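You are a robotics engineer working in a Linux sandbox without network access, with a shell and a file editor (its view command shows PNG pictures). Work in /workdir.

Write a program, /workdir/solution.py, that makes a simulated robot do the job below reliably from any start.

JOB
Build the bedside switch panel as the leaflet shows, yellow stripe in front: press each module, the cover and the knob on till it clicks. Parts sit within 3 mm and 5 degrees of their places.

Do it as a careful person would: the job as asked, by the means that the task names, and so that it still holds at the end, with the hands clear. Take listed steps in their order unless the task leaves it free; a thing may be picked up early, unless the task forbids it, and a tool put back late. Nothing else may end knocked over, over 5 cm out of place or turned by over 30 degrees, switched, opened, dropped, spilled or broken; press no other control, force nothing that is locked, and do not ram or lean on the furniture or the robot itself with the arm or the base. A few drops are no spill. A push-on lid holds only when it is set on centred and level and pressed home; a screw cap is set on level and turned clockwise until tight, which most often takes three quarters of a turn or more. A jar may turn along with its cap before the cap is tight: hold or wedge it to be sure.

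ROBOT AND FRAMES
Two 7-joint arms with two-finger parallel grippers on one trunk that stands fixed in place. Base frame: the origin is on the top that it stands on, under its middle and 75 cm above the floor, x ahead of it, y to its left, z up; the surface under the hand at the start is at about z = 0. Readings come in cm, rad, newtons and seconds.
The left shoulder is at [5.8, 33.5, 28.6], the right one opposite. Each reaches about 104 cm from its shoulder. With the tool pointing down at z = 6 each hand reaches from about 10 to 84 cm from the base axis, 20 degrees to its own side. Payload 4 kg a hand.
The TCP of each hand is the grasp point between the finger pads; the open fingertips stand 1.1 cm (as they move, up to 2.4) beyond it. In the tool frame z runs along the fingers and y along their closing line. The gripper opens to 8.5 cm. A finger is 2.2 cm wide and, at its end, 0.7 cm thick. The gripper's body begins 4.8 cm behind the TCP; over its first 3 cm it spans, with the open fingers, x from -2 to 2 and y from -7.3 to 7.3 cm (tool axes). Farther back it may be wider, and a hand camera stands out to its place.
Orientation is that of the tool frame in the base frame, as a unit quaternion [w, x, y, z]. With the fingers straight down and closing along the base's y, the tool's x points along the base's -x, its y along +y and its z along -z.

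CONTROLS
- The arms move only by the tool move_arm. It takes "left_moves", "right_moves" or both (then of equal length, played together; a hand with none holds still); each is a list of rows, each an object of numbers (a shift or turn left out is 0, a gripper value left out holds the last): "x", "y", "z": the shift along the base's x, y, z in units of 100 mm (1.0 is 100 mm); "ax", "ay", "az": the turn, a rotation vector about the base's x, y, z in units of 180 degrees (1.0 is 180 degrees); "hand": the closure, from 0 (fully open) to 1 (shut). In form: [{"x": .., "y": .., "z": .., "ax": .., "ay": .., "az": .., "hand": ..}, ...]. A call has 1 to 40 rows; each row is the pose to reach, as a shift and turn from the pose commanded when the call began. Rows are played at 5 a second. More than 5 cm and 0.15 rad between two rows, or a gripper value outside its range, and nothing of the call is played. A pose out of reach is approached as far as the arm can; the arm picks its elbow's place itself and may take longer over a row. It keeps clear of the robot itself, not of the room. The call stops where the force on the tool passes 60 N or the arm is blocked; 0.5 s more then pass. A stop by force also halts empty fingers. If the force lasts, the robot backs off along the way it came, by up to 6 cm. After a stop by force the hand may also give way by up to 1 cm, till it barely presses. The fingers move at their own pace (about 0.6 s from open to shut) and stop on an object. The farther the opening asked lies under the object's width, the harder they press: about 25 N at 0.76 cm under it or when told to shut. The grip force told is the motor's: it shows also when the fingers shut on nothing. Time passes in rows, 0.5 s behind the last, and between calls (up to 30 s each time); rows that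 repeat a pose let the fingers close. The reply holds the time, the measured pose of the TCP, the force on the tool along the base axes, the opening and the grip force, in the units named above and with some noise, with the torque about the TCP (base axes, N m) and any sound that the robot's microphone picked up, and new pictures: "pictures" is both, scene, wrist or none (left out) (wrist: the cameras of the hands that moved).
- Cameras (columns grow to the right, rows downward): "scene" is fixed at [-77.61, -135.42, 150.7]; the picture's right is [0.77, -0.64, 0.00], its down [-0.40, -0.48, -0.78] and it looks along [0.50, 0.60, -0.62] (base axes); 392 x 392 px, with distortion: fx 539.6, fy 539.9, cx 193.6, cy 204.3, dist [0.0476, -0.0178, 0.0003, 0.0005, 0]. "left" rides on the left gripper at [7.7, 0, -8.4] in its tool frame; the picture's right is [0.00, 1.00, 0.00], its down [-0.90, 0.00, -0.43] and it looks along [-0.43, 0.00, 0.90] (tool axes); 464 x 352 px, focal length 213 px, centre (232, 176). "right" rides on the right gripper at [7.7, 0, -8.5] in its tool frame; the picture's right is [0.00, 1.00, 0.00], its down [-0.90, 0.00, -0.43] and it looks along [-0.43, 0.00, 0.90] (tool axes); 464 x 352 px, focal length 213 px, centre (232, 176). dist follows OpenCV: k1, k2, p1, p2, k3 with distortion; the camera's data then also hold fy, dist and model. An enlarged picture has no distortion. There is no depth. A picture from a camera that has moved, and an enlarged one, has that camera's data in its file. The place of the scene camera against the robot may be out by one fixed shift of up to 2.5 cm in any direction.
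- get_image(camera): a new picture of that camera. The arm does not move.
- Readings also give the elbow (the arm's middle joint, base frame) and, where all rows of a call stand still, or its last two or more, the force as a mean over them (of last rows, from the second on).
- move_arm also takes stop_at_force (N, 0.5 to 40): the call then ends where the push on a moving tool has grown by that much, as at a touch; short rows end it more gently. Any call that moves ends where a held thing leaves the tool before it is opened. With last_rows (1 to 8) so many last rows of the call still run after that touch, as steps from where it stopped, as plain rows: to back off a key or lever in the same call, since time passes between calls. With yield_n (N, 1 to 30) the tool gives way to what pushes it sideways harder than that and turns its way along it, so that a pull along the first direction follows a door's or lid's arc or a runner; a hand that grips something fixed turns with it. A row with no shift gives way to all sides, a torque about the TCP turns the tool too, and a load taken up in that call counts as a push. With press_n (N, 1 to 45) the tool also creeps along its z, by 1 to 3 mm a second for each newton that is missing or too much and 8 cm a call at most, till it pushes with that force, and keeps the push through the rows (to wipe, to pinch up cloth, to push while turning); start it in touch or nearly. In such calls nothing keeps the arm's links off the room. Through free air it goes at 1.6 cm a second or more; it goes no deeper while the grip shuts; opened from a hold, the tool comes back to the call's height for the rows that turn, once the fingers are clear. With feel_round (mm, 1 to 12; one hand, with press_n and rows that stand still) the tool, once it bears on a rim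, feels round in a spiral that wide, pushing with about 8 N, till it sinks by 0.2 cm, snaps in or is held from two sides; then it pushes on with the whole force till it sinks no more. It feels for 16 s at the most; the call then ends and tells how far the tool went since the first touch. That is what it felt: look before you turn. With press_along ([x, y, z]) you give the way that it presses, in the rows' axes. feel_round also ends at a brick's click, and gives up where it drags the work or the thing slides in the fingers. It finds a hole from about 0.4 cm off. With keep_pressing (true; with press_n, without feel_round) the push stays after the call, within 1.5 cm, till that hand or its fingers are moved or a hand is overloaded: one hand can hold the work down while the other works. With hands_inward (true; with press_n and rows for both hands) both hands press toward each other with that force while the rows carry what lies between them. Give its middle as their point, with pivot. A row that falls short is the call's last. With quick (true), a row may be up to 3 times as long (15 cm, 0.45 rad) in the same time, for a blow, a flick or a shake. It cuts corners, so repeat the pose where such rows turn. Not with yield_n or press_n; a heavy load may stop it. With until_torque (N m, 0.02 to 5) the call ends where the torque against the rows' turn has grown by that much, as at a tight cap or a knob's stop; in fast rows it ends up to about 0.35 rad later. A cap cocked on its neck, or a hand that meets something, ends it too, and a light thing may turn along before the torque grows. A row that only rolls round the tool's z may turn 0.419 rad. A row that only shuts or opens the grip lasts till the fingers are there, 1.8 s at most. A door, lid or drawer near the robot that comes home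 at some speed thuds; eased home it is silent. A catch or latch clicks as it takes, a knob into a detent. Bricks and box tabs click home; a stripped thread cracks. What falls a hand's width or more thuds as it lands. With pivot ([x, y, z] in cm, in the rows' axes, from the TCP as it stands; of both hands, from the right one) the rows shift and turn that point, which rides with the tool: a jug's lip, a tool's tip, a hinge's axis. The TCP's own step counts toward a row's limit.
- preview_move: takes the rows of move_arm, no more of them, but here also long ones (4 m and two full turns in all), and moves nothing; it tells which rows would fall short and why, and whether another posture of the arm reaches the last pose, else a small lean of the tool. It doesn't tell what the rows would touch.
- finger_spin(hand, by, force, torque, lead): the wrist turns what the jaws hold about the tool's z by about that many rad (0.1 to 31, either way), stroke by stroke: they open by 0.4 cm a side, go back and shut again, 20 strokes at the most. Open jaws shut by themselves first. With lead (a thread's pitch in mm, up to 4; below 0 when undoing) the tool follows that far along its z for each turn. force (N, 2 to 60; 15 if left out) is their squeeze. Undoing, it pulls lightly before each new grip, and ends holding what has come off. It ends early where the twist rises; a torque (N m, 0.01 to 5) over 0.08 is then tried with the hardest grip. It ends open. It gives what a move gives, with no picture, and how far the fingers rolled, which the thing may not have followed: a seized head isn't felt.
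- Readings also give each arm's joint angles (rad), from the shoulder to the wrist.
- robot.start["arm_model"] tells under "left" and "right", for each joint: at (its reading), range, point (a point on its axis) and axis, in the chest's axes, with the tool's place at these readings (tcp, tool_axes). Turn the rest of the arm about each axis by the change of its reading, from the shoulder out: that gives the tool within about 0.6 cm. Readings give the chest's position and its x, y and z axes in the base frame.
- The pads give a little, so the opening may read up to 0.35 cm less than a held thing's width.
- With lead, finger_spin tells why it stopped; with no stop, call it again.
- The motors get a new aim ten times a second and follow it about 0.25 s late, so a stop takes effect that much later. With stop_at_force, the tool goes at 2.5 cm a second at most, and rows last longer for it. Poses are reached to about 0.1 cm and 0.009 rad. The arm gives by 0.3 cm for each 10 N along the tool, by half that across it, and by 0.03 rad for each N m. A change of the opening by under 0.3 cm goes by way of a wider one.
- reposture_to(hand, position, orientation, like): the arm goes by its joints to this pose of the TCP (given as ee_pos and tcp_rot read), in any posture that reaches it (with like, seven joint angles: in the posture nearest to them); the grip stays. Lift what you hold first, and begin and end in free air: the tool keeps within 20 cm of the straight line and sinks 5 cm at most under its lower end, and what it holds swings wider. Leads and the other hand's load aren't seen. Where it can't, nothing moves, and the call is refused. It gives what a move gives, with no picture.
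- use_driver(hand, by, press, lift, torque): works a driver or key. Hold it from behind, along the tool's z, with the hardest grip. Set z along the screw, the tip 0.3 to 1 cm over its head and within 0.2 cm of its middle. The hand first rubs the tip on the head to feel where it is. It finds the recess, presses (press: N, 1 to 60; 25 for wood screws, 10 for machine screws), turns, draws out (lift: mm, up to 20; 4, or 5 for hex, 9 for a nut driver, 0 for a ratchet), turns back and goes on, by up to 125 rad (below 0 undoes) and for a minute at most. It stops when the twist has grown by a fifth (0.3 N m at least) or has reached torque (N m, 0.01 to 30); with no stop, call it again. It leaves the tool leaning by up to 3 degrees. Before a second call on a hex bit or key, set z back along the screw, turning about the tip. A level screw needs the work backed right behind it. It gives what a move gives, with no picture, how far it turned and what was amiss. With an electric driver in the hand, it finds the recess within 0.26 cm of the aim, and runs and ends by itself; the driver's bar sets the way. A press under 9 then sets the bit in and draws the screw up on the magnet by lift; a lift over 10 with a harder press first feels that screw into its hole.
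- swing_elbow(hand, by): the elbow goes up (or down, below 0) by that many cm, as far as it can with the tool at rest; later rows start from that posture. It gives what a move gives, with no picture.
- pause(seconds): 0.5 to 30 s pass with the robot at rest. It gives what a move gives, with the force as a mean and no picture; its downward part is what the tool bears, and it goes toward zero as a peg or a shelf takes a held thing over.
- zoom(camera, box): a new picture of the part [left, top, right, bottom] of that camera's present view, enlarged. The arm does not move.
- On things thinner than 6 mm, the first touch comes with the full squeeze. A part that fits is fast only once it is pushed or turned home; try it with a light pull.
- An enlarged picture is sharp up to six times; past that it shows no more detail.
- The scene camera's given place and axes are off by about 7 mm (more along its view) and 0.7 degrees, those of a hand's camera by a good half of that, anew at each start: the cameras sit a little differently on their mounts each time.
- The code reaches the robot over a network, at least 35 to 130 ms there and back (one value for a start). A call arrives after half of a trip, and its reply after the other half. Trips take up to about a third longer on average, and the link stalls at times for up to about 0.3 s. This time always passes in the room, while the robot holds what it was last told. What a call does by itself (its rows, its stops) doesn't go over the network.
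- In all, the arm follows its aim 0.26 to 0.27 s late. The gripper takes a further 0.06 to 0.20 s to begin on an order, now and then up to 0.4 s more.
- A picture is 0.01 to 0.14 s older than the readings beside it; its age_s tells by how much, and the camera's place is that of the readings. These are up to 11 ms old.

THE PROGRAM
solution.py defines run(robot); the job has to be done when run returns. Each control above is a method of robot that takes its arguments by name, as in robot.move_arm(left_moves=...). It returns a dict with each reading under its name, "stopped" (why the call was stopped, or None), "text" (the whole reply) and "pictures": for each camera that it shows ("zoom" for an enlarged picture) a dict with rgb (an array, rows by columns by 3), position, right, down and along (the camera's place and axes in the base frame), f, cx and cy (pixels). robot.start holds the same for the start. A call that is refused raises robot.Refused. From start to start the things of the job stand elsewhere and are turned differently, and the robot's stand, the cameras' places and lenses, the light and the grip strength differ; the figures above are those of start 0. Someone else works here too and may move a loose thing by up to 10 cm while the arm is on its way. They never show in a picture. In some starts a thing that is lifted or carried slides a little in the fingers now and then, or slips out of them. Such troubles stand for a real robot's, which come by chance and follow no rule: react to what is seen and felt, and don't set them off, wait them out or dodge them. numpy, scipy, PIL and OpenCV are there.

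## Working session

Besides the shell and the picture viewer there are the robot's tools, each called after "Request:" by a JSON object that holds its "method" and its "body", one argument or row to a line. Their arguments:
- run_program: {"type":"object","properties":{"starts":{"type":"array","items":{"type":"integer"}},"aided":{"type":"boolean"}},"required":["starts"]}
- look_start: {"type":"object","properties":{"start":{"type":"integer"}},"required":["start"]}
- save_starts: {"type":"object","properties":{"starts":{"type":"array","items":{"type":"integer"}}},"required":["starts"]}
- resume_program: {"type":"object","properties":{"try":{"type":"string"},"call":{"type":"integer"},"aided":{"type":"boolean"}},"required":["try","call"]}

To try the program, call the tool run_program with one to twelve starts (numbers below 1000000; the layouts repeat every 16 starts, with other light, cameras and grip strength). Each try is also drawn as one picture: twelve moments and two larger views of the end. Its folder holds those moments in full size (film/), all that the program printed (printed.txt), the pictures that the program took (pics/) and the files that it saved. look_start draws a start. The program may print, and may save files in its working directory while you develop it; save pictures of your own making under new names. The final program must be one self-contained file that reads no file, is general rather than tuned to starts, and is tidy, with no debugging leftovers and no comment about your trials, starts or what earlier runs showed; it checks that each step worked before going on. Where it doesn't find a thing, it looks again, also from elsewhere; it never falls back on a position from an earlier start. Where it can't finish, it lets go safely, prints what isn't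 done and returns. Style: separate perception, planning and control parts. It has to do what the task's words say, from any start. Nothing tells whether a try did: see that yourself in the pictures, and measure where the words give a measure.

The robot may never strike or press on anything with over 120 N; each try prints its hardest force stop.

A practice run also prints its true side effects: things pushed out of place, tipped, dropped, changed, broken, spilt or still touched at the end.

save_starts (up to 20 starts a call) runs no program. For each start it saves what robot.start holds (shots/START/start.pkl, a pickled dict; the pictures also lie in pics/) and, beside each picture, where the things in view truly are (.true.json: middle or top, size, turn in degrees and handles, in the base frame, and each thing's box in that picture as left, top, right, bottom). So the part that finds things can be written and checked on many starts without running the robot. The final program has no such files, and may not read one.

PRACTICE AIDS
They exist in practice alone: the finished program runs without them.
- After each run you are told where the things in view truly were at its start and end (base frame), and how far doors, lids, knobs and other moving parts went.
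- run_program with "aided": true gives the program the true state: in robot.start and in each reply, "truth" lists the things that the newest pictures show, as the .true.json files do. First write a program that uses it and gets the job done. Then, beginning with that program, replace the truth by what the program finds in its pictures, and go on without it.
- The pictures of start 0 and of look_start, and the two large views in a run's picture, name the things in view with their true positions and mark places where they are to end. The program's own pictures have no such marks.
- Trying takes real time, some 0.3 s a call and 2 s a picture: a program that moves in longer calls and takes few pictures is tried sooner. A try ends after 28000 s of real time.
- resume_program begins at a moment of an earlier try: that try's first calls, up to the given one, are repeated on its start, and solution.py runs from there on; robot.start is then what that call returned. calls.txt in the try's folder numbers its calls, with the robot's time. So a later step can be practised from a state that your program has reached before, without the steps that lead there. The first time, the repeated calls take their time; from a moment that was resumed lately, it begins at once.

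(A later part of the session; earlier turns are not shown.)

```bash
cd /workdir; wc -l src/*; cat src/10_geometry.py src/20_kit.py src/30_perception.py
```

```text
  107 src/10_geometry.py
  288 src/20_kit.py
  411 src/30_perception.py
  305 src/40_planning.py
   82 src/50_control.py
  424 src/60_job.py
 1617 total
"""Builds the bedside switch panel as its leaflet shows, with the yellow stripe in front.

Lengths are in cm, forces in N, and poses are 4 x 4 matrices in the robot's base frame.
The parts of this file: geometry, the kit, perception, planning, control, the job.
"""
import functools
import itertools
import math
from dataclasses import dataclass, replace

import cv2
import numpy as np
from numpy.linalg import inv, norm
from scipy.spatial.transform import Rotation

# ======================================================================================
# Geometry
# ======================================================================================

X, Y, Z = np.eye(3)


def pose(position=(0, 0, 0), axes=np.eye(3)):
    T = np.eye(4)
    T[:3, :3], T[:3, 3] = axes, position
    return T


def shift(x=0.0, y=0.0, z=0.0):
    return pose((x, y, z))


def twist(motion):
    """The pose of a shift (first three numbers) and a rotation vector (last three)."""
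    return pose(motion[:3], cv2.Rodrigues(np.array(motion[3:], float))[0])


def turn(axis, degrees):
    return twist(np.r_[0, 0, 0, axis * math.radians(degrees)])


def apply(T, points):
    return np.asarray(points, float) @ T[:3, :3].T + T[:3, 3]


def rotation_between(A, B):
    return Rotation.from_matrix(B[:3, :3] @ A[:3, :3].T).as_rotvec()


def distance(A, B):
    return norm(A[:3, 3] - B[:3, 3])


def angle(A, B):
    return math.degrees(math.acos(np.clip(((A[:3, :3] * B[:3, :3]).sum() - 1) / 2, -1, 1)))


def heading(T):
    return math.degrees(math.atan2(T[1, 0], T[0, 0]))


def tilt(T):
    return math.degrees(math.acos(max(-1.0, min(T[2, 2], 1.0))))


def wrap(degrees):
    return (degrees + 180) % 360 - 180


def line(A, B, step=3.0):
    """Poses from A (left out) straight to B, in steps that the arm can follow."""
    spin, way = rotation_between(A, B), B[:3, 3] - A[:3, 3]
    count = max(1, math.ceil(max(norm(way) / step, norm(spin) / 0.12)))
    return [pose(A[:3, 3] + s * way, Rotation.from_rotvec(s * spin).as_matrix() @ A[:3, :3])
            for s in np.arange(1, count + 1) / count]


def box(centre, size, rounding=0.0):
    """A solid: its centre, its half sizes and a skin of that radius round it."""
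    return np.r_[centre, np.array(size) / 2, rounding]


def box_corners(solids):
    signs = np.array(list(itertools.product((-1, 1), repeat=3)))
    return (solids[:, None, :3] + signs * solids[:, None, 3:6]).reshape(-1, 3)


def box_distance(points, solids):
    """Distance of each point from the nearest solid, below zero inside it."""
    x, y, z = abs(points.T[:, :, None] - solids.T[:3, None]) - solids.T[3:6, None]
    outside = np.sqrt(np.maximum(x, 0) ** 2 + np.maximum(y, 0) ** 2 + np.maximum(z, 0) ** 2)
    return (outside + np.minimum(np.maximum(np.maximum(x, y), z), 0) - solids[:, 6]).min(1)


def behind(eye, points, solids):
    """Tells for each point whether a solid hides it from the eye."""
    ray = (points - eye)[:, None]
    ray = np.where(abs(ray) < 1e-9, 1e-9, ray)
    half = solids[:, 3:6] - 0.02
    low, high = (solids[:, :3] - half - eye) / ray, (solids[:, :3] + half - eye) / ray
    enter, leave = np.minimum(low, high).max(2), np.maximum(low, high).min(2)
    return ((enter < leave) & (enter < 1) & (leave > 0)).any(1)


DOWN = turn(Y, 180)


# ======================================================================================
# The kit, the leaflet's steps and the gripper
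# ======================================================================================
# A part's own axes start under its middle: x runs along the row of modules from left to
# right, y away from the yellow stripe, z up.

GRID_TOP, BOX_TOP, BOARD_TOP, RAIL_TOP = 3.5, 3.05, 0.8, 1.6
PLATE_BOTTOM, PLATE_TOP, SHAFT_TOP = 2.2, 3.3, 4.3
SLOTS = (-6.75, -3.375, -1.125, 1.125, 3.375, 6.75)
RIB_SPAN = 4.77         # over the outer faces of the two ribs next to the middle one

# The step in log(red, green, blue) from the surroundings into a marking.
PLAIN = (0.0, 0.0, 0.0)
DARK = (-1.0, -1.0, -1.0)
BRIGHT = (0.7, 0.7, 0.7)
AMBER = (-0.08, -0.38, -1.2)
WHITE_ON_RED = (0.15, 1.3, 1.4)


class Shape:
    """The edges that a camera sees of a part, and the solids that the part fills.

    Each edge point has a direction, the normals of the two faces that meet there, the way out of
    the part or marking, the colour step expected there, the marking's depth and the edge's radius.
    """

    def __init__(self, spacing):
        self.spacing = spacing
        self.edges = np.zeros((0, 20))
        self.solids = np.zeros((0, 7))

    points = property(lambda self: self.edges[:, 0:3])
    along = property(lambda self: self.edges[:, 3:6])
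    faces = property(lambda self: (self.edges[:, 6:9], self.edges[:, 9:12]))
    out = property(lambda self: self.edges[:, 12:15])
    ink = property(lambda self: self.edges[:, 15:18])
    depth = property(lambda self: self.edges[:, 18:19])
    radius = property(lambda self: self.edges[:, 19:20])
    marked = property(lambda self: self.depth[:, 0] > 0)
    corners = property(lambda self: box_corners(self.solids))

    def solid(self, centre, size):
        self.solids = np.vstack([self.solids, box(centre, size)])

    def edge(self, points, along, face_a, face_b, out, ink, depth=0.0, radius=0.0):
        rows = [np.r_[point, along, face_a, face_b, out, ink, depth, radius] for point in points]
        self.edges = np.vstack([self.edges] + rows)

    def straight(self, middle, along, length, *sides):
        spots = np.linspace(-length / 2, length / 2, max(2, round(length / self.spacing) + 1))
        self.edge(middle + spots[:, None] * along, along, *sides)

    def block(self, centre, size, ink=PLAIN, corner=0.25, radius=0.0, hole=False, levels=(-1, 1), posts=False):
        """The level edges of a block or of a hole through one, and its upright ones."""
        centre, half = np.array(centre, float), np.array(size) / 2
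        for (along, across), side, level in itertools.product(((X, Y), (Y, X)), (-1, 1), levels):
            wall = (-side if hole else side) * across
            self.straight(centre + half * (side * across + level * Z), along,
                          2 * (half @ along - corner), wall, level * Z, wall + level * Z, ink, 0.0, radius)
        for a, b in itertools.product((-X, X), (-Y, Y)) if posts else ():
            self.straight(centre + half * (a + b), Z, 2 * (half[2] - corner), a, b, a + b, ink, 0.0, radius)

    def patch(self, centre, size, ink):
        half = np.r_[size, 0] / 2
        for (along, across), side in itertools.product(((X, Y), (Y, X)), (-1, 1)):
            self.straight(centre + half * side * across, along, 2 * (half @ along - 0.12),
                          Z, -Z, side * across, ink, 0.22)

    def dot(self, centre, radius, ink):
        for out in ring(8):
            self.edge([centre + radius * out], np.cross(Z, out), Z, -Z, out, ink, min(radius, 0.22))

    def rim(self, height, radius, level):
        for out in ring(36):
            self.edge([height * Z + radius * out], np.cross(Z, out), out, level * Z, out + level * Z, PLAIN)

    def showing(self, T, eye):
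        """Indices of the edge points that the eye sees of the shape at T, and how clear each should be.

        The light comes from above. So the outline of a face that looks upward is clear, and so is
        its crease with a side, unless both are dark; any other outline is often lost in shadow.
        """
        eye = apply(inv(T), eye)
        first, second = (((eye - self.points) * normal).sum(1) > 0 for normal in self.faces)
        first_lit, second_lit = (np.maximum(normal @ T[2, :3], 0) for normal in self.faces)
        crease = first & second & (abs(first_lit - second_lit) > 0.5) & (self.ink[:, 0] >= 0)
        chosen = np.flatnonzero((first != second) | crease)
        chosen = chosen[~behind(eye, self.points[chosen], self.solids)]
        lit = np.maximum(first * first_lit, second * second_lit) > 0.5
        return chosen, np.select([crease, lit], [0.6, 1.0], 0.3)[chosen]

    def contour(self, chosen, eye):
        """The chosen edge points where the eye sees them: on a rounded edge that is further in."""
        points, (first, second) = self.points[chosen], (normal[chosen] for normal in self.faces)
        sight = eye - points
        shares = [abs((sight * normal).sum(1, keepdims=True)) for normal in (second, first)]
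        crease = (sight * first).sum(1, keepdims=True) * (sight * second).sum(1, keepdims=True) > 0
        outward = np.where(crease, first + second, shares[0] * first + shares[1] * second)
        return points + self.radius[chosen] * (outward / (norm(outward, axis=1, keepdims=True) + 1e-9) - first - second)

    def add(self, other, T, above=0.0):
        """Takes in another shape that stands at T, square to this one, and its edges above that height."""
        edges, solids = other.edges.copy(), other.solids
        edges[:, :15] = (edges[:, :15].reshape(-1, 3) @ T[:3, :3].T).reshape(-1, 15)
        edges[:, :3] += T[:3, 3]
        solids = np.c_[apply(T, solids[:, :3]), solids[:, 3:6] @ abs(T[:3, :3]).T, solids[:, 6]]
        self.edges, self.solids = np.vstack([self.edges, edges[edges[:, 2] > above]]), np.vstack([self.solids, solids])
        return self


def ring(count):
    angles = np.arange(count) * 2 * math.pi / count
    return np.c_[np.cos(angles), np.sin(angles), np.zeros(count)]


@dataclass(eq=False)
class Kind:
    name: str
    shape: Shape
    size: tuple             # of the piece that is seen from above and gripped; its top's height
    thickness: float = 0.0  # of that piece
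    twins: tuple = (0,)     # the turns that leave the part as it is
    redness: tuple = (-0.4, 0.5)    # the range of log(red / blue) on its top
    level: float = BOARD_TOP        # the height at which it lies ready


@dataclass(eq=False)
class Thing:
    kind: Kind
    pose: np.ndarray
    score: float = 1.0      # how clearly it was seen

    @property
    def corners(self):
        return apply(self.pose, self.kind.shape.corners)

    @property
    def centre(self):
        return apply(self.pose, self.kind.size[2] / 2 * Z)

    def distance(self, points):
        return box_distance(apply(inv(self.pose), points), self.kind.shape.solids)

    def overlaps(self, other):
        """Tells whether the two cover each other, seen from above."""
        outlines = [cv2.convexHull(thing.corners[:, :2].astype(np.float32)) for thing in (self, other)]
        return cv2.intersectConvexConvex(*outlines)[0] > 0.3 * min(cv2.contourArea(outline) for outline in outlines)


def make_frame():
    shape = Shape(0.45)
    grid_middle, grid_height = (GRID_TOP + BOX_TOP) / 2, GRID_TOP - BOX_TOP
    shape.block((0, 0, BOX_TOP / 2), (24.35, 9.35, BOX_TOP), BRIGHT, 0.9, levels=(1,))
    shape.block((0, 0, grid_middle), (21.2, 5.8, grid_height), DARK, 0.45)
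    for slot in SLOTS:
        width = 4.22 if abs(slot) > 5 else 1.98
        shape.block((slot, 0, grid_middle), (width, 3.9, grid_height), DARK, 0.35, hole=True)
    shape.patch((0, -4.05, BOX_TOP), (12.0, 0.8), AMBER)
    for side in (-1, 1):
        shape.solid((0, side * 2.425, grid_middle), (21.2, 0.95, grid_height))
        shape.solid((side * 9.73, 0, grid_middle), (1.74, 5.8, grid_height))
        shape.solid((0, side * 3.55, 1.5), (24.35, 2.25, 3.0))
        shape.solid((side * 10.9, 0, 1.5), (2.55, 9.35, 3.0))
    return Kind("frame", shape, (21.2, 5.8, GRID_TOP), grid_height, level=0.0)


def make_module(name, width, **traits):
    shape = Shape(0.25)
    plate = (0, 0, (PLATE_BOTTOM + PLATE_TOP) / 2), (width, 4.48, PLATE_TOP - PLATE_BOTTOM)
    body = (0, 0, PLATE_BOTTOM / 2), (width - 0.3, 3.81, PLATE_BOTTOM)
    shape.block(*plate, radius=0.11, posts=True)
    shape.block(*body, corner=0.4, radius=0.25, levels=(-1,), posts=True)
    shape.solid(*plate)
    shape.solid(*body)
    return Kind(name, shape, (width, 4.48, PLATE_TOP), PLATE_TOP - PLATE_BOTTOM, **traits)


def make_fan():
    kind = make_module("fan module", 4.44)
    for k in range(5):
        spot = apply(turn(Z, 190 - 50 * k), (1.8, 0, PLATE_TOP))
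        kind.shape.dot(spot, 0.072 + 0.03 * k, DARK)
    kind.shape.solid((0, 0, (PLATE_TOP + SHAFT_TOP) / 2), (0.66, 0.66, SHAFT_TOP - PLATE_TOP))
    return kind


def make_switch(name, window, **colour):
    kind = make_module(name, 2.19, **colour)
    kind.shape.patch((0, -1.35, 3.39), (1.0, 0.5), window)
    kind.shape.solid((0, 0.95, 3.4), (1.8, 1.9, 0.4))
    return kind


def make_charger():
    kind = make_module("charger module", 2.19, twins=(0, 180))
    for side in (-1, 1):
        kind.shape.patch((0, side * 0.9, PLATE_TOP), (1.3, 0.6), DARK)
    return kind


def make_socket():
    kind = make_module("three pin module", 4.44)
    for x, y, radius in ((0, 1.22, 0.39), (-0.95, -0.98, 0.29), (0.95, -0.98, 0.29)):
        kind.shape.dot(np.array([x, y, PLATE_TOP]), radius, DARK)
    return kind


def make_cover():
    shape = Shape(0.45)
    (length, width, height), (inner_length, inner_width) = (21.6, 5.9, 1.0), (18.2, 4.55)
    shape.block((0, 0, height / 2), (length, width, height), corner=0.5)
    shape.block((0, 0, height / 2), (inner_length, inner_width, height), corner=0.4, hole=True)
    for side in (-1, 1):
        shape.solid((0, side * (width + inner_width) / 4, height / 2), (length, (width - inner_width) / 2, height))
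        shape.solid((side * (length + inner_length) / 4, 0, height / 2), ((length - inner_length) / 2, width, height))
    return Kind("cover", shape, (length, width, height), height, (0, 180), (0.05, 1.2), RAIL_TOP)


def make_knob():
    shape = Shape(0.25)
    shape.rim(1.6, 1.22, 1)
    shape.rim(0.0, 1.28, -1)
    for out in ring(24):
        shape.straight(1.28 * out + 0.8 * Z, Z, 1.1, apply(turn(Z, -7.5), out), apply(turn(Z, 7.5), out), out, PLAIN)
    shape.solid((0, 0, 0.8), (1.7, 1.7, 1.6))
    shape.solid((0, 0, 0.8), (2.35, 0.6, 1.6))
    shape.solid((0, 0, 0.8), (0.6, 2.35, 1.6))
    return Kind("knob", shape, (2.6, 2.6, 1.6), 1.6, tuple(range(0, 360, 30)))


FRAME, COVER, KNOB = make_frame(), make_cover(), make_knob()
FAN, CHARGER, SOCKET = make_fan(), make_charger(), make_socket()
LIGHT = make_switch("light module", AMBER)
PRIVACY = make_switch("privacy module", WHITE_ON_RED, redness=(0.6, 4.0))


@dataclass(eq=False)
class Step:
    kind: Kind
    home: np.ndarray        # the part's pose in the frame's axes
    entry: float            # how far above its home it meets what guides it


MODULE_HOME = GRID_TOP - PLATE_BOTTOM
LEAFLET = [Step(kind, shift(slot, 0, MODULE_HOME), PLATE_BOTTOM)
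           for kind, slot in zip((FAN, LIGHT, LIGHT, PRIVACY, CHARGER, SOCKET), SLOTS)]
LEAFLET += [Step(COVER, shift(0, 0, GRID_TOP), PLATE_TOP - PLATE_BOTTOM),
            Step(KNOB, shift(SLOTS[0], 0, MODULE_HOME + PLATE_TOP), SHAFT_TOP - PLATE_TOP)]
< truncated lines 364-539 >
...tch.chosen), max(0.7, 0.4 * share * reach * match.view.scale(T[:3, 3])))
                                    for match in matches])
        miss = misses(numbers)
        slope = np.stack([(misses(numbers + 1e-4 * unit) - miss) / 1e-4 for unit in free], 1)
        change = np.zeros(len(free))
        for _ in range(4):
            trust = weight / (1 + ((miss + slope @ change) / tolerance) ** 2) ** 2 / tolerance ** 2
            change = -np.linalg.solve(slope.T @ (trust[:, None] * slope) + np.diag(prior),
                                      slope.T @ (trust * miss) + prior * (free @ numbers))
        numbers = numbers + change @ free
    return place(numbers)


def fit(views, shape, T, slack, reach=0.4, others=(), pivot=None):
    """The pose near T at which the shape fits the views; slack counts along the pivot's axes."""
    pivot = T if pivot is None else pivot
    rest = inv(pivot) @ T
    return align_edges(views, shape, lambda motion: pivot @ twist(motion) @ rest, slack, reach, others)


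def markings_seen(view, shape, T, chosen):
    """Tells for each of the chosen points of markings whether the view shows its step in colour."""
    points, margin = shape.points[chosen], max(0.18, 1.5 / view.scale(T[:3, 3]))
    inside, outside = (view.sample(view.project(apply(T, points + by * shape.out[chosen])))
                       for by in (-shape.depth[chosen], margin))
    step, ink = np.log((inside + 10) / (outside + 10)), shape.ink[chosen]
    agreement = (step * ink).sum(1) / norm(ink, axis=1)
    return (agreement > 0.84 * norm(step, axis=1)) & (agreement > 0.12 * norm(ink, axis=1))


def likeness(views, shape, T, others=()):
    """From 0 to 1: the share of the edges that is there; less if one direction or the markings lack."""
    edges, marks = [], []
    for view in views:
        match, scale = match_edges(view, shape, T, 0.08, others), view.scale(T[:3, 3])
        hit = (abs(match.misses(T)) < max(1.0, 0.05 * scale)) & (match.strength > 0.1)
        marked, sight = shape.marked[match.chosen], apply(inv(T), view.eye) - shape.points[match.chosen]
        plain = marked & (sight[:, 2] > 0.4 * norm(sight, axis=1))
        worth = np.where(marked, 1.5 * (plain & (shape.depth[match.chosen, 0] * scale > 2.5)), match.worth)
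        edges.append(np.c_[hit, worth, abs(shape.along[match.chosen, :2]) > 0.7])
        marks += list(markings_seen(view, shape, T, match.chosen[plain])) if plain.any() else []
    hit, worth, *directions = np.vstack(edges).T
    if worth.sum() < 12:
        return 0.0
    shares = [np.average(hit, weights=worth * group) + 0.2 for group in directions if worth @ group > 6]
    shares += [np.mean(marks) + 0.2] if len(marks) > 5 else []
    return min([np.average(hit, weights=worth)] + shares)


def right_colour(views, kind, T, others=()):
    """Tells whether the faces of the part's main piece have its colour, just inside their edges."""
    shape, colours = kind.shape, []
    main = (shape.points[:, 2] > kind.size[2] - kind.thickness - 0.01) & ~shape.marked
    for view in views:
        eye = apply(inv(T), view.eye)
        for face, other_face in (shape.faces, shape.faces[::-1]):
            probes, sight = shape.points - 0.25 * other_face, eye - shape.points
            probes = probes[main & ((sight * face).sum(1) > 0.4 * norm(sight, axis=1))]
            probes = apply(T, probes[~behind(eye, probes, shape.solids)])
            probes = probes[view.unhidden(probes, others)]
            colours += list(view.sample(view.project(probes)) + 10) if len(probes) else []
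    redness = [math.log(red / blue) for red, _, blue in colours]
    return not redness or kind.redness[0] < np.median(redness) < kind.redness[1]


# ---- finding parts -------------------------------------------------------------------

class EdgeMap:
    """How strongly edges of each direction show in a view, redrawn as a plan at some height."""

    BINS = 12

    def __init__(self, view, height, density, known=()):
        self.eye, self.height, self.density = view.eye, height, density
        places, _, valid = view.from_above(height, 1)
        seen = places[valid][:, :2] if valid.any() else SEARCH_AREA
        self.origin = seen.min(0) - 1
        _, colours, valid = view.from_above(height, 3 * density, np.array([self.origin, seen.max(0) + 1]))
        colours = cv2.GaussianBlur(colours, (0, 0), 1.2)
        gx, gy = (cv2.Sobel(colours, cv2.CV_32F, *order, scale=3 / 8) for order in ((1, 0), (0, 1)))
        even, odd, power = (field.sum(2) for field in (gx * gx - gy * gy, 2 * gx * gy, gx * gx + gy * gy))
        gain = cv2.erode(valid.astype(np.uint8), np.ones((7, 7))) / (power + 0.16 ** 2)
        doubled = 2 * math.pi * np.arange(self.BINS) / self.BINS
        maps = [np.maximum(-even * math.cos(a) - odd * math.sin(a), 0) * gain for a in doubled]
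        self.maps = np.array([cv2.dilate(m * m, np.ones((3, 3)))[::3, ::3] for m in maps], np.float32)
        for thing in known:
            shape = thing.kind.shape
            self.erase(*self.trace(shape, thing.pose, visible_edges(view, shape, thing.pose, known)[0]))
        self.maps = np.array([np.maximum(m, 0.7 * cv2.dilate(m, np.ones((3, 3)))) for m in self.maps])

    def cells(self, points):
        rays = points - self.eye
        return (self.eye[:2] + rays[..., :2] * (self.height - self.eye[2]) / rays[..., 2:] - self.origin) * self.density

    def bins(self, directions):
        return np.rint(np.arctan2(directions[:, 1], directions[:, 0]) / math.pi * self.BINS).astype(int) % self.BINS

    def trace(self, shape, T, chosen):
        cells = self.cells(apply(T, shape.points[chosen]))
        return cells, self.bins(self.cells(apply(T, shape.points[chosen] + 0.01 * shape.along[chosen])) - cells)

    def index(self, cells, bins):
        columns, rows = np.moveaxis(np.clip(np.rint(cells).astype(int), 0, np.array(self.maps.shape[:0:-1]) - 1), -1, 0)
        return bins % self.BINS, rows, columns

    def erase(self, cells, bins):
        for dx, dy, dbin in itertools.product((-1, 0, 1), (-1, 0, 1), range(-2, 3)):
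            self.maps[self.index(cells + (dx, dy), bins + dbin)] *= 0.5

    def support(self, shape, T, offsets):
        """How well the shape's edges are borne out at T, shifted by each of the offsets."""
        chosen, _ = shape.showing(T, self.eye)
        cells = self.cells(apply(T, shape.points[chosen]) + offsets[:, None])
        return self.maps[self.index(cells, self.trace(shape, T, chosen)[1])].mean(1)

    def peaks(self, points, along, yaws, count):
        """The best places and yaws for a flat figure of edge points: score, place, yaw."""
        pad = math.ceil(norm(points[:, :2], axis=1).max() * self.density) + 1
        maps, (_, rows, columns) = np.pad(self.maps, ((0, 0), (pad, pad), (pad, pad))), self.maps.shape
        scores = np.zeros((len(yaws), rows, columns), np.float32)
        for score, yaw in zip(scores, yaws):
            cells = np.rint(apply(turn(Z, yaw), points)[:, :2] * self.density).astype(int) + pad
            for (column, row), k in zip(cells, self.bins(apply(turn(Z, yaw), along))):
                score += maps[k, row:row + rows, column:column + columns]
        best = scores.max(0) / len(points)
        tops = np.argwhere((best >= cv2.dilate(best, np.ones((5, 5)))) & (best > 0.15))
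        tops = sorted(tops, key=lambda top: -best[tuple(top)])[:count]
        return [(best[row, column], np.r_[self.origin + np.array([column, row]) / self.density, self.height],
                 yaws[scores[:, row, column].argmax()]) for row, column in tops]


def search_steps(kind):
    """Cells to the centimetre and the step in yaw that suit a part's size."""
    return (3, 3.0) if kind.size[0] > 10 else (6, 10.0)


def look_alikes(kind):
    """The turns that leave the part's outline as it is, but not its markings."""
    return [yaw for yaw in ((0, 90, 180, 270) if abs(kind.size[0] - kind.size[1]) < 0.2 else (0, 180))
            if yaw == 0 or kind.shape.marked.any() and yaw not in kind.twins]


def clearest(things):
    """The things that overlap no clearer one, the clearest first."""
    kept = []
    for thing in sorted(things, key=lambda thing: -thing.score):
        if not any(thing.overlaps(other) for other in kept):
            kept.append(thing)
    return kept


def find_upright(view, kind, boards=(), others=()):
    """The parts of a kind that stand upright on a board or on the table, the clearest first."""
    shape, top, (density, yaw_step) = kind.shape, kind.size[2], search_steps(kind)
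    chosen, _ = shape.showing(np.eye(4), 1e3 * Z)
    chosen = chosen[abs(shape.points[chosen, 2] - top) < 0.5]
    edges, found = EdgeMap(view, kind.level + top, density), []
    yaws = np.arange(0, 360 / len(kind.twins), yaw_step)
    for _, place, yaw in edges.peaks(shape.points[chosen], shape.along[chosen], yaws, 8):
        if all(board.distance([np.r_[place[:2], BOARD_TOP / 2]])[0] > 0 for board in boards):
            ray = view.eye - place
            place = place - kind.level * ray / ray[2]
        for extra, reach in itertools.product(look_alikes(kind), (0.45, 0.25)):
            T = pose(place - top * Z) @ turn(Z, yaw + extra)
            T = fit([view], shape, T, ANY_HEIGHT if kind is COVER else ON_A_LEVEL, reach, others)
            if view.contains(view.project(T[:3, 3])) and right_colour([view], kind, T, others):
                found.append(Thing(kind, T, likeness([view], shape, T, others)))
    return clearest([thing for thing in found if thing.score > LIKELY])


def track_frame(views, frame, others=()):
    """The frame where it fits the views best: at its old pose, or in the first view as far as it may have been moved."""
    def refit(T):
        T = fit(views, frame.kind.shape, T, ON_A_LEVEL, others=others)
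        return Thing(frame.kind, T, likeness(views, frame.kind.shape, T, others))

    options = [refit(frame.pose)]
    if options[0].score < 0.75:
        options += [refit(thing.pose) for thing in find_upright(views[0], frame.kind, others=others)
                    if distance(thing.pose, frame.pose) < 14]
    return max(options, key=lambda option: option.score)


def tumbles(kind):
    """Tilts of a part about 20 degrees apart; with yaws they cover the ways it can lie."""
    for degrees in range(0, 61 if kind is COVER else 181, 20):
        count = 1 if kind is KNOB else max(1, round(9 * math.sin(math.radians(degrees)) / 2) * 2)
        for way in np.arange(count) * 180 / count:
            yield turn(X, degrees) @ turn(Z, way) @ shift(z=-kind.size[2] / 2)


def find_fallen(views, kind, known):
    """Parts of a kind that lie in any way among the known things, from views from several places."""
    shape, (density, yaw_step) = kind.shape, search_steps(kind)
    maps, guesses = [EdgeMap(view, 2.5, density, known) for view in views], []
    for lie in tumbles(kind):
        chosen, _ = shape.showing(lie, 1e3 * Z)
        chosen = chosen[~shape.marked[chosen] & (abs(shape.along[chosen] @ lie[2, :3]) < 0.9)]
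        figure = apply(lie, shape.points[chosen]), shape.along[chosen] @ lie[:3, :3].T
        for _, place, yaw in maps[0].peaks(*figure, np.arange(0, 360, yaw_step), 4):
            ray = maps[0].eye - place
            T = pose(place) @ twist(np.r_[0, 0, 0, np.cross(Z, ray / norm(ray))]) @ turn(Z, yaw) @ lie
            lifts = np.arange(-0.3, 6.5, 0.2) - Thing(kind, T).corners[:, 2].min()
            offsets = lifts[:, None] * ray / ray[2]
            support = np.mean([edges.support(shape, T, offsets) for edges in maps], 0)
            guesses.append((support.max(), pose(offsets[support.argmax()]) @ T))

    def free(T):
        return all(other.distance(apply(T, shape.points)).min() > -0.6 for other in known)

    found, middle = [], shift(z=kind.size[2] / 2)
    guesses = [T for _, T in sorted(guesses, key=lambda guess: -guess[0]) if free(T) and right_colour(views, kind, T, known)]
    for T in guesses[:24]:
        for reach in (0.5, 0.3):
            T = fit(views, shape, T, ANY_WAY, reach, known, T @ middle)
        for T in [T @ turn(Z, extra) for extra in look_alikes(kind) if free(T)]:
            found.append(Thing(kind, T, likeness(views, shape, T, known)))
    return clearest([thing for thing in found if thing.score > LIKELY])


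def find_boards(views):
    """The blue boards on which the parts lie ready."""
    density, mask = 3, 0
    for view in views:
        places, colours, valid = view.from_above(BOARD_TOP, density)
        blueness = colours[..., 2] - colours[..., 0]
        mask = mask | (valid & (blueness > np.percentile(blueness[valid], 97) - 0.25)).astype(np.uint8)
    mask = cv2.morphologyEx(mask, cv2.MORPH_OPEN, np.ones((2, 2)))
    count, labels = cv2.connectedComponents(cv2.dilate(mask, np.ones((3 * density, 3 * density))))
    boards = []
    for label in range(1, count):
        points = places[(labels == label) & (mask > 0)][:, :2].astype(np.float32)
        if len(points) > 90 * density ** 2:
            (x, y), size, yaw = cv2.minAreaRect(points)
            shape = Shape(1)
            shape.solid((0, 0, BOARD_TOP / 2), (*size, BOARD_TOP))
            boards.append(Thing(Kind("board", shape, (*size, BOARD_TOP)), shift(x, y) @ turn(Z, yaw)))
    return boards


def calibrate(views, frame_pose):
    """The error of a camera's mount and the frame's pose, from views of the frame from several sides."""
    def place(numbers):
        for view in views:
            view.correction = known @ twist(numbers[:6])
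        return frame_pose @ twist(numbers[6:])

    for reach in (1.2, 0.4):
        known = views[0].correction
        frame_pose = align_edges(views, FRAME.shape, place, (0.3,) * 3 + (0.006,) * 3 + ON_A_LEVEL, reach)
    return views[0].correction, frame_pose


def measure_held(views, held):
    """The part in the fingers as it is seen; it was held as given, but may have slid."""
    shape, pivot = held.kind.shape, views[0].tool @ shift(z=fingertip(views[0].gap) - 0.4)
    best, best_merit = None, -math.inf
    for x, z, degrees in itertools.product((0, -0.6, 0.6), (0, 0.5), (0, -14, 14, -28, 28)):
        T = pivot @ shift(x, 0, z) @ turn(Y, degrees) @ inv(pivot) @ held.pose
        T = fit(views, shape, T, IN_THE_HAND, 0.3, pivot=pivot)
        seen = Thing(held.kind, T, likeness(views, shape, T))
        merit = seen.score - 0.08 * norm(seen.centre - held.centre) - 0.004 * angle(T, held.pose)
        if merit > best_merit:
            best, best_merit = seen, merit
        if best_merit > 0.82:
            break
    return best


def measure_placed(views, step, frame):
    """The part of a step as it is seen in its place on the frame, at home or standing higher."""
    poses = [fit(views, step.kind.shape, frame.pose @ shift(z=lift) @ step.home, IN_THE_PANEL, 0.25, [frame])
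             for lift in np.arange(0, step.entry + 0.1, 0.45)]
    return clearest([Thing(step.kind, T, likeness(views, step.kind.shape, T, [frame])) for T in poses])[0]
```

```bash
cd /workdir; cat src/40_planning.py
```

```text
# ======================================================================================
# Planning
# ======================================================================================

SIDES = ("left", "right")
# The robot's middle: a foot, and a pole that leans backward.
MAST = [box((2.0, 0, 5.0), (6.0, 4.0, 6.0), 2.6)] + [box((1.2 - 0.225 * z, 0, z), (2.3, 0, 10), 3.0) for z in range(15, 60, 10)]
# How far the hand may stand out over the work area's border, by height: the things round
# the work area are not measured, and the tall ones stand further back than the low ones.
OVERHANG = ((0, 9.5, 10.5, 21, 22, 28, 29), (2.5, 2.5, 5, 5, 13, 13, 22))
HOVER = 6.3                 # the height from which a hand or its load clears all parts
EASY, FAIR, IMPOSSIBLE = 8.0, 12.0, 20.0    # costs
STEADY, STEEPEST = 25.0, 62.0   # how far (degrees) the hand may lean to set a part in, and at all
BACK_OFF = shift(z=-7.0)     # from a grasp to where the hand takes a last look


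class Arm:
    """One arm's kinematics, with the elbow held at its highest."""

    def __init__(self, start, side):
        model = start["arm_model"][side]
        joints = np.array(model["point"] + [model["tcp"]]) + start["chest position"]
        self.side, self.sign = side, 1 if side == "left" else -1
        self.shoulder = np.r_[joints[0, :2], joints[1, 2]]
        self.upper, self.fore, self.hand = (norm(joints[k + 2] - joints[k]) for k in (1, 3, 5))
        self.limits = np.array(model["range"])[:, 1]
        self.failures = []      # poses of the tool at which something went wrong

    def posture(self, tool):
        """Swing, lift, bend and the wrist's sway, nod and roll (rad) for a pose of the tool."""
        wrist = apply(tool, -self.hand * Z) - self.shoulder
        swing, span = math.atan2(wrist[1], wrist[0]), norm(wrist)
        bend = math.acos(np.clip((span ** 2 - self.upper ** 2 - self.fore ** 2) / (2 * self.upper * self.fore), -1, 1))
        lift = math.acos(wrist[2] / span) - math.atan2(self.fore * math.sin(bend), self.upper + self.fore * math.cos(bend))
        W = (turn(Z, math.degrees(swing)) @ turn(Y, math.degrees(lift + bend)))[:3, :3].T @ tool[:3, :3] * (-1, -1, 1)
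        way = -1 if W[0, 2] < -0.4 * abs(W[1, 2]) else 1
        return np.array([swing, lift, bend, math.atan2(way * W[1, 2], way * W[0, 2]),
                         way * math.acos(np.clip(W[2, 2], -1, 1)), math.atan2(way * W[2, 1], -way * W[2, 0])])

    def elbow(self, tool):
        swing, lift = self.posture(tool)[:2]
        return self.shoulder + self.upper * Rotation.from_euler("ZY", (swing, lift)).apply(Z)

    def strain(self, tool, with_roll=True):
        """Zero where all joints are well inside their ranges, one where a joint is at its margin."""
        swing, _, bend, _, nod, roll = self.posture(tool)
        room = [(self.limits[3] - bend - 0.035) / 0.08, (bend - 0.5) / 0.3, (2.0 - abs(swing)) / 0.3,
                (self.limits[5] - abs(nod) - 0.1) / 0.2]
        if with_roll:
            room.append((self.limits[6] - abs(roll) - 0.2) / 0.3)
        return max(0.0, 1 - min(room))

    def sweep(self, A, B, winding, curved):
        """Poses from A to B that keep the wrist, whose sway and roll now add up to winding, off its end stops."""
        a, b = self.posture(A), self.posture(B)
        a[5] += 2 * math.pi * round((self.sign * winding - a[3] - a[5]) / (2 * math.pi))
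        ends = [complex(*(T[:2, 3] - self.shoulder[:2])) for T in (A, B)]

        def at(s):
            swing, lift, bend, sway, nod, spin = a + s * (b - a)
            axes = (Rotation.from_euler("ZY", (swing, lift + bend))
                    * Rotation.from_euler("ZYZ", (sway, nod, spin + math.pi))).as_matrix()
            position = A[:3, 3] + s * (B[:3, 3] - A[:3, 3])
            if curved:
                spot = ends[0] * (ends[1] / ends[0]) ** s
                position[:2] = self.shoulder[:2] + (spot.real, spot.imag)
            return pose(position, axes)

        rough = [at(s) for s in np.linspace(0, 1, 9)]
        count = math.ceil(8 * max(max(distance(*pair) / 3.5, angle(*pair) / 7.0, 0.1) for pair in zip(rough, rough[1:])))
        return [at(s) for s in np.arange(1, count + 1) / count]

    def parking(self):
        return pose(self.shoulder * (1, 1, 0) + (35, self.sign * 7, 44)) @ turn(Z, 180) @ DOWN


class Room:
    """What an arm must keep clear of: the robot, the table, the things and the work area's border."""

    def __init__(self, arm, other, border, things):
        self.arm, self.border, self.things = arm, border, things
        columns = [box(shoulder * (1, 1, 0.5), (0, 0, shoulder[2]), 6.3) for shoulder in (arm.shoulder, other.shoulder)]
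        self.robot = np.array(columns + MAST + [box(other.shoulder + 20 * Z, (0, 0, 44), 6.6),
                                                box(other.parking()[:3, 3] + 20 * Z, (0, 0, 28), 9.0)])
        self.bounds = [(thing.corners.min(0) - 1, thing.corners.max(0) + 1) for thing in things]

    def clearance(self, tool, balls):
        """The least distance of the balls from the table and the things, as far as it is under a centimetre."""
        centres, radii = apply(tool, balls[:, :3]), balls[:, 3]
        least = min(1.0, (centres[:, 2] - radii).min())
        for thing, (low, high) in zip(self.things, self.bounds):
            near = ((centres + radii[:, None] > low) & (centres - radii[:, None] < high)).all(1)
            if near.any():
                least = min(least, (thing.distance(centres[near]) - radii[near]).min())
        return least

    def crowding(self, tool, balls):
        """How far (cm) the balls reach into the margin round the robot, and out of the work area."""
        centres, radii = apply(tool, balls[:, :3]), balls[:, 3]
        inward = 1.0 - (box_distance(centres, self.robot) - radii).min()
        outward = (centres[:, :2] @ self.border[:, :2].T + self.border[:, 2]).max(1) + radii
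        return max(0.0, inward), max(0.0, (outward - np.interp(centres[:, 2] - radii, *OVERHANG)).max())

    def cost(self, tool, balls, wanted=None, with_roll=True):
        """Near zero for an easy pose with the wanted clearance; over IMPOSSIBLE for one that cannot be taken."""
        strain = self.arm.strain(tool, with_roll)
        inward, outward = self.crowding(tool, balls)
        cost = strain + 2 * inward + 2 * outward + (10 * max(0.0, wanted - self.clearance(tool, balls)) if wanted else 0.0)
        return cost + IMPOSSIBLE * ((strain > 1) + (inward > 1))

    def bad_luck(self, tool):
        """A cost for each time that the arm has failed at about this pose."""
        return 3.0 * sum(distance(tool, old) < 3 and angle(tool, old) < 20 for old in self.arm.failures)


def work_border(things):
    """The half planes (normal, offset) of the outline round the things and the robot's front."""
    points = np.vstack([thing.corners[:, :2] for thing in things])
    points = np.vstack([points, (0, points[:, 1].min()), (0, points[:, 1].max())])
    hull = cv2.convexHull(points.astype(np.float32))[:, 0].astype(float)
    sides = np.roll(hull, -1, 0) - hull
    normals = np.c_[sides[:, 1], -sides[:, 0]] / norm(sides, axis=1)[:, None]
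    return np.c_[normals, -(normals * hull).sum(1)]


def plan_route(room, start, winding, goal, balls):
    """Up, across and down from start to goal, no higher than it has to be; None if there is no way."""
    best, best_cost, best_worst = None, math.inf, math.inf
    lowest = [(apply(T, balls[:, :3])[:, 2] - balls[:, 3]).min() for T in (start, goal)]
    for height, curved in itertools.product((HOVER, 8, 11, 16, 22, 28, 36), (False, True)):
        A, B = (shift(z=max(0.0, height - low)) @ T for T, low in zip((start, goal), lowest))
        cost = 0.03 * height + 0.1 * curved
        if cost < best_cost:
            across = room.arm.sweep(A, B, winding, curved)
            costs = [room.cost(T, balls, 0.6, with_roll=False) for T in across]
            cost += max(costs) + np.mean(costs)
        if cost < best_cost:
            best, best_cost, best_worst = line(start, A) + [A] + across + [B] + line(B, goal), cost, max(costs)
    return best if best_worst < 0.8 * IMPOSSIBLE + room.cost(start, balls, 0.1) else None


def plan_view(room, point, height, headings):
    """A pose with the TCP at that height from which the camera looks down on the point past the fingers."""
    options = []
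    for rank, yaw in enumerate(headings):
        for lean in (0, 15, -15):
            tool = pose(np.r_[point[:2], height]) @ turn(Z, yaw) @ shift(6.0 - 0.2 * height) @ turn(Y, lean) @ DOWN
            cost = room.cost(tool, hand_balls(FULL_GAP), 1.0) + room.bad_luck(tool)
            options.append((cost + 0.15 * rank + abs(lean) / 15, tool))
    return min(options, key=lambda option: option[0])


@dataclass(eq=False)
class Grasp:
    hold: np.ndarray        # the tool's pose in the part's axes
    width: float
    cost: float

    @property
    def opening(self):
        return min(FULL_GAP, self.width + 1.0)


@dataclass(eq=False)
class Transfer:
    """A plan to take a thing up and bring it to a goal."""
    cost: float
    side: str
    thing: Thing
    grasp: Grasp
    goal: Thing


@functools.cache
def grasps_of(kind):
    """The ways to grip a part on two opposite sides, from any side of the closing line; a deep grip is the firmest."""
    length, width, top = kind.size
    pieces = [(top - kind.thickness / 2, length, width, 0.0)]
    if kind.thickness < top:
        pieces.append((0.9, *(2 * kind.shape.solids[1, 3:5]), 2.0))
    toward_camera = -1.5 if kind is COVER else 0.0      # brings the cover's end into the picture
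    yaws = kind.twins if kind is KNOB else (0, 180) if kind is COVER else (0, 90, 180, 270)
    leans = [0, 180] + [side * degrees for degrees in (12, 22, 32, 45, 58, 75, 90, 105, 122, 135, 150) for side in (-1, 1)]
    grasps = []
    for (height, length, width, cost), yaw, lean in itertools.product(pieces, yaws, leans):
        across = kind is not KNOB and yaw % 180 != 0
        span = length if across else width
        # A narrow module is best held a little to its right, as the one on its left is in place by then.
        asides = (0.3, 0.0, -0.3) if length < FINGER_WIDTH and not across else (0.0,)
        for (rank, aside), beyond in itertools.product(enumerate(asides), (1.4, 0.85, 0.45, 0.2, -0.05)):
            hold = shift(aside, 0, height) @ turn(Z, yaw) @ shift(toward_camera) @ turn(Y, lean) @ DOWN
            hold = hold @ shift(z=beyond - fingertip(span))
            if not cost or box_distance(apply(hold, hand_balls(span + 0.2)[:, :3]), kind.shape.solids).min() > 0:
                grasps.append(Grasp(hold, span, cost + 1.5 * across + 0.5 * rank + 1.5 * (1.4 - beyond)))
    return grasps


def load_balls(kind, hold):
    """A held part as balls in the tool's axes."""
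    points = apply(inv(hold), np.vstack([kind.shape.corners, kind.shape.points[::6]]))
    return np.c_[points, np.zeros(len(points))]


def release_height(room, tool, grasp, play):
    """How far above that pose the fingers have to let go, so as to touch nothing; infinite if more than play."""
    balls = np.vstack([hand_balls(grasp.width), hand_balls(grasp.opening)])
    return next((z for z in np.arange(0, play + 0.01, 0.1) if room.clearance(shift(z=z) @ tool, balls) > 0.1), math.inf)


def visit_cost(room, tool, balls):
    """The cost of coming to a pose along the fingers and leaving it the same way."""
    poses = (tool, tool @ shift(z=-3.5), tool @ BACK_OFF)
    if any(room.clearance(T, balls) < 0.08 for T in poses):
        return IMPOSSIBLE
    return sum(0.75 * room.cost(T, balls) + room.bad_luck(T) for T in poses[::2])


def plan_transfer(rooms, thing, goals, limit, play=0.3, steepest=STEEPEST, usable=bool):
    """The cheapest way under the limit to bring a thing to within play above a usable goal; None if there is none."""
    best, grasps, ups = None, grasps_of(thing.kind), np.array([goal.pose[2, :3] for goal in [thing] + goals])
    leans = np.degrees(np.arccos(np.clip(-np.array([grasp.hold[:3, 2] for grasp in grasps]) @ ups.T, -1, 1)))
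    costs = (leans[:, :1] + leans[:, 1:]) / 28 + [[grasp.cost] for grasp in grasps]
    costs[(leans[:, :1] > STEEPEST) | (leans[:, 1:] > steepest)] = math.inf
    least = costs.min(1, initial=math.inf)
    for k, room in itertools.product(np.argsort(least), rooms):
        if least[k] >= limit:
            break
        grasp = grasps[k]
        tool, balls = thing.pose @ grasp.hold, hand_balls(grasp.opening)
        taking = visit_cost(room, tool, balls) + 8 * max(0.0, 0.35 - room.clearance(tool, balls))
        for goal, cost in zip(goals, costs[k] + taking + norm(room.arm.shoulder - thing.centre) / 100):
            cost, tool = cost + norm(goal.pose - thing.pose) / 60, goal.pose @ grasp.hold
            if cost < limit and cost + 1.5 * room.cost(tool @ BACK_OFF, balls) < limit:
                height = release_height(room, tool, grasp, play)
                cost += height + visit_cost(room, shift(z=min(height, play)) @ tool, balls)
                if cost < limit and usable(goal):
                    best, limit = Transfer(cost, room.arm.side, thing, grasp, goal), cost
    return best


def plan_rests(room, kind, lie=np.eye(4)):
    """A part as it would lie, tilted by lie, on the roomiest places of each board."""
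    radius, chosen = norm(kind.size[:2]) / 2, []
    boards = [thing for thing in room.things if thing.kind.name == "board"]
    for board in boards:
        xs, ys = (np.arange(3.0 - size / 2, size / 2 - 2.9, 1.0) for size in board.kind.size[:2])
        spots = apply(board.pose, list(itertools.product(xs, ys, (BOARD_TOP,))))
        space = np.min([thing.distance(spots + 2 * Z) for thing in room.things if thing not in boards], 0)
        merit = np.minimum(space, radius + 4) - 0.08 * abs(spots[:, 1]) - 0.08 * abs(spots[:, 0] - 26)
        limit = len(chosen) + 2
        for k in np.argsort(-merit):
            if len(chosen) < limit and space[k] > radius + 0.3 and all(norm(spots[k] - spot) > 5 for spot in chosen):
                chosen.append(spots[k])
    lie = lie @ shift(z=-kind.size[2] / 2)
    lie = shift(z=-apply(lie, kind.shape.corners)[:, 2].min()) @ lie
    return [Thing(kind, pose(spot) @ turn(Z, yaw) @ lie) for spot in chosen for yaw in range(0, 360, 45)]


def plan_handling(rooms, thing, step, frame):
    """The next transfer of a part: into its home, or upright to a handier place, or onto a side to be righted from there."""
    homes = [Thing(step.kind, frame.pose @ step.home @ turn(Z, twin)) for twin in step.kind.twins]
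    upright = plan_rests(rooms[0], thing.kind)
    sideways = [rest for axis in (X, Y) for degrees in (-85, 85) if tilt(thing.pose) > 20
                for rest in plan_rests(rooms[0], thing.kind, turn(axis, degrees))]

    @functools.cache
    def mounting(thing, limit=EASY):
        return plan_transfer(rooms, thing, homes, limit, step.entry - 0.7, STEADY)

    @functools.cache
    def righting(thing, limit=FAIR - 2):
        return plan_transfer(rooms, thing, upright, limit, usable=mounting)

    return (mounting(thing) or righting(thing, EASY) or mounting(thing, FAIR) or righting(thing, FAIR)
            or plan_transfer(rooms, thing, sideways, FAIR, usable=righting)
            or mounting(thing, IMPOSSIBLE) or righting(thing, IMPOSSIBLE)
            or plan_transfer(rooms, thing, sideways, IMPOSSIBLE, usable=righting))


def plan_turning_spot(room, frame):
    """The place nearest to the frame at which it can be turned all round, or else the roomiest."""
    spots = np.array(list(itertools.product(np.arange(19, 32, 0.5), np.arange(-25, 25, 0.5), (0.4,))))
    space = [box_distance(spots + 4 * Z, room.robot) + 1, 3.5 - (spots[:, :2] @ room.border[:, :2].T + room.border[:, 2]).max(1)]
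    space += [thing.distance(spots) for thing in room.things]
    merit = np.minimum(np.min(space, 0), 15.0) - 0.03 * norm(spots - frame.pose[:3, 3], axis=1)
    return spots[merit.argmax()] * (1, 1, 0)


def plan_frame_grasp(room, frame, spot):
    """The pinch on two ribs with which the frame goes to the spot and turns to the front: cost, hold, stations."""
    stations = [frame.pose, pose(spot, frame.pose[:3, :3]), pose(spot) @ turn(Z, FRONT)]
    holds = [shift(z=2.3) @ turn(Z, yaw) @ DOWN @ shift(z=-fingertip(RIB_SPAN)) for yaw in (90, 270)]
    options = [(sum(room.cost(T @ hold, hand_balls(RIB_SPAN + 1)) for T in stations)
                + 0.1 * abs(np.diff([room.arm.posture(T @ hold)[5] for T in stations])).sum(), hold, stations)
               for hold in holds]
    return min(options, key=lambda option: option[0])


def plan_press(room, spot, gap, now):
    """A pose with the fingertips flat on the spot, whose axes are the frame's: cost, pose."""
    tools = [spot @ turn(Z, yaw) @ DOWN @ shift(z=-fingertip(gap)) for yaw in (0, 90, 180, 270)]
    return min(((room.cost(shift(z=1) @ tool, hand_balls(gap)) + angle(now, tool) / 400, tool) for tool in tools),
               key=lambda option: option[0])
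```

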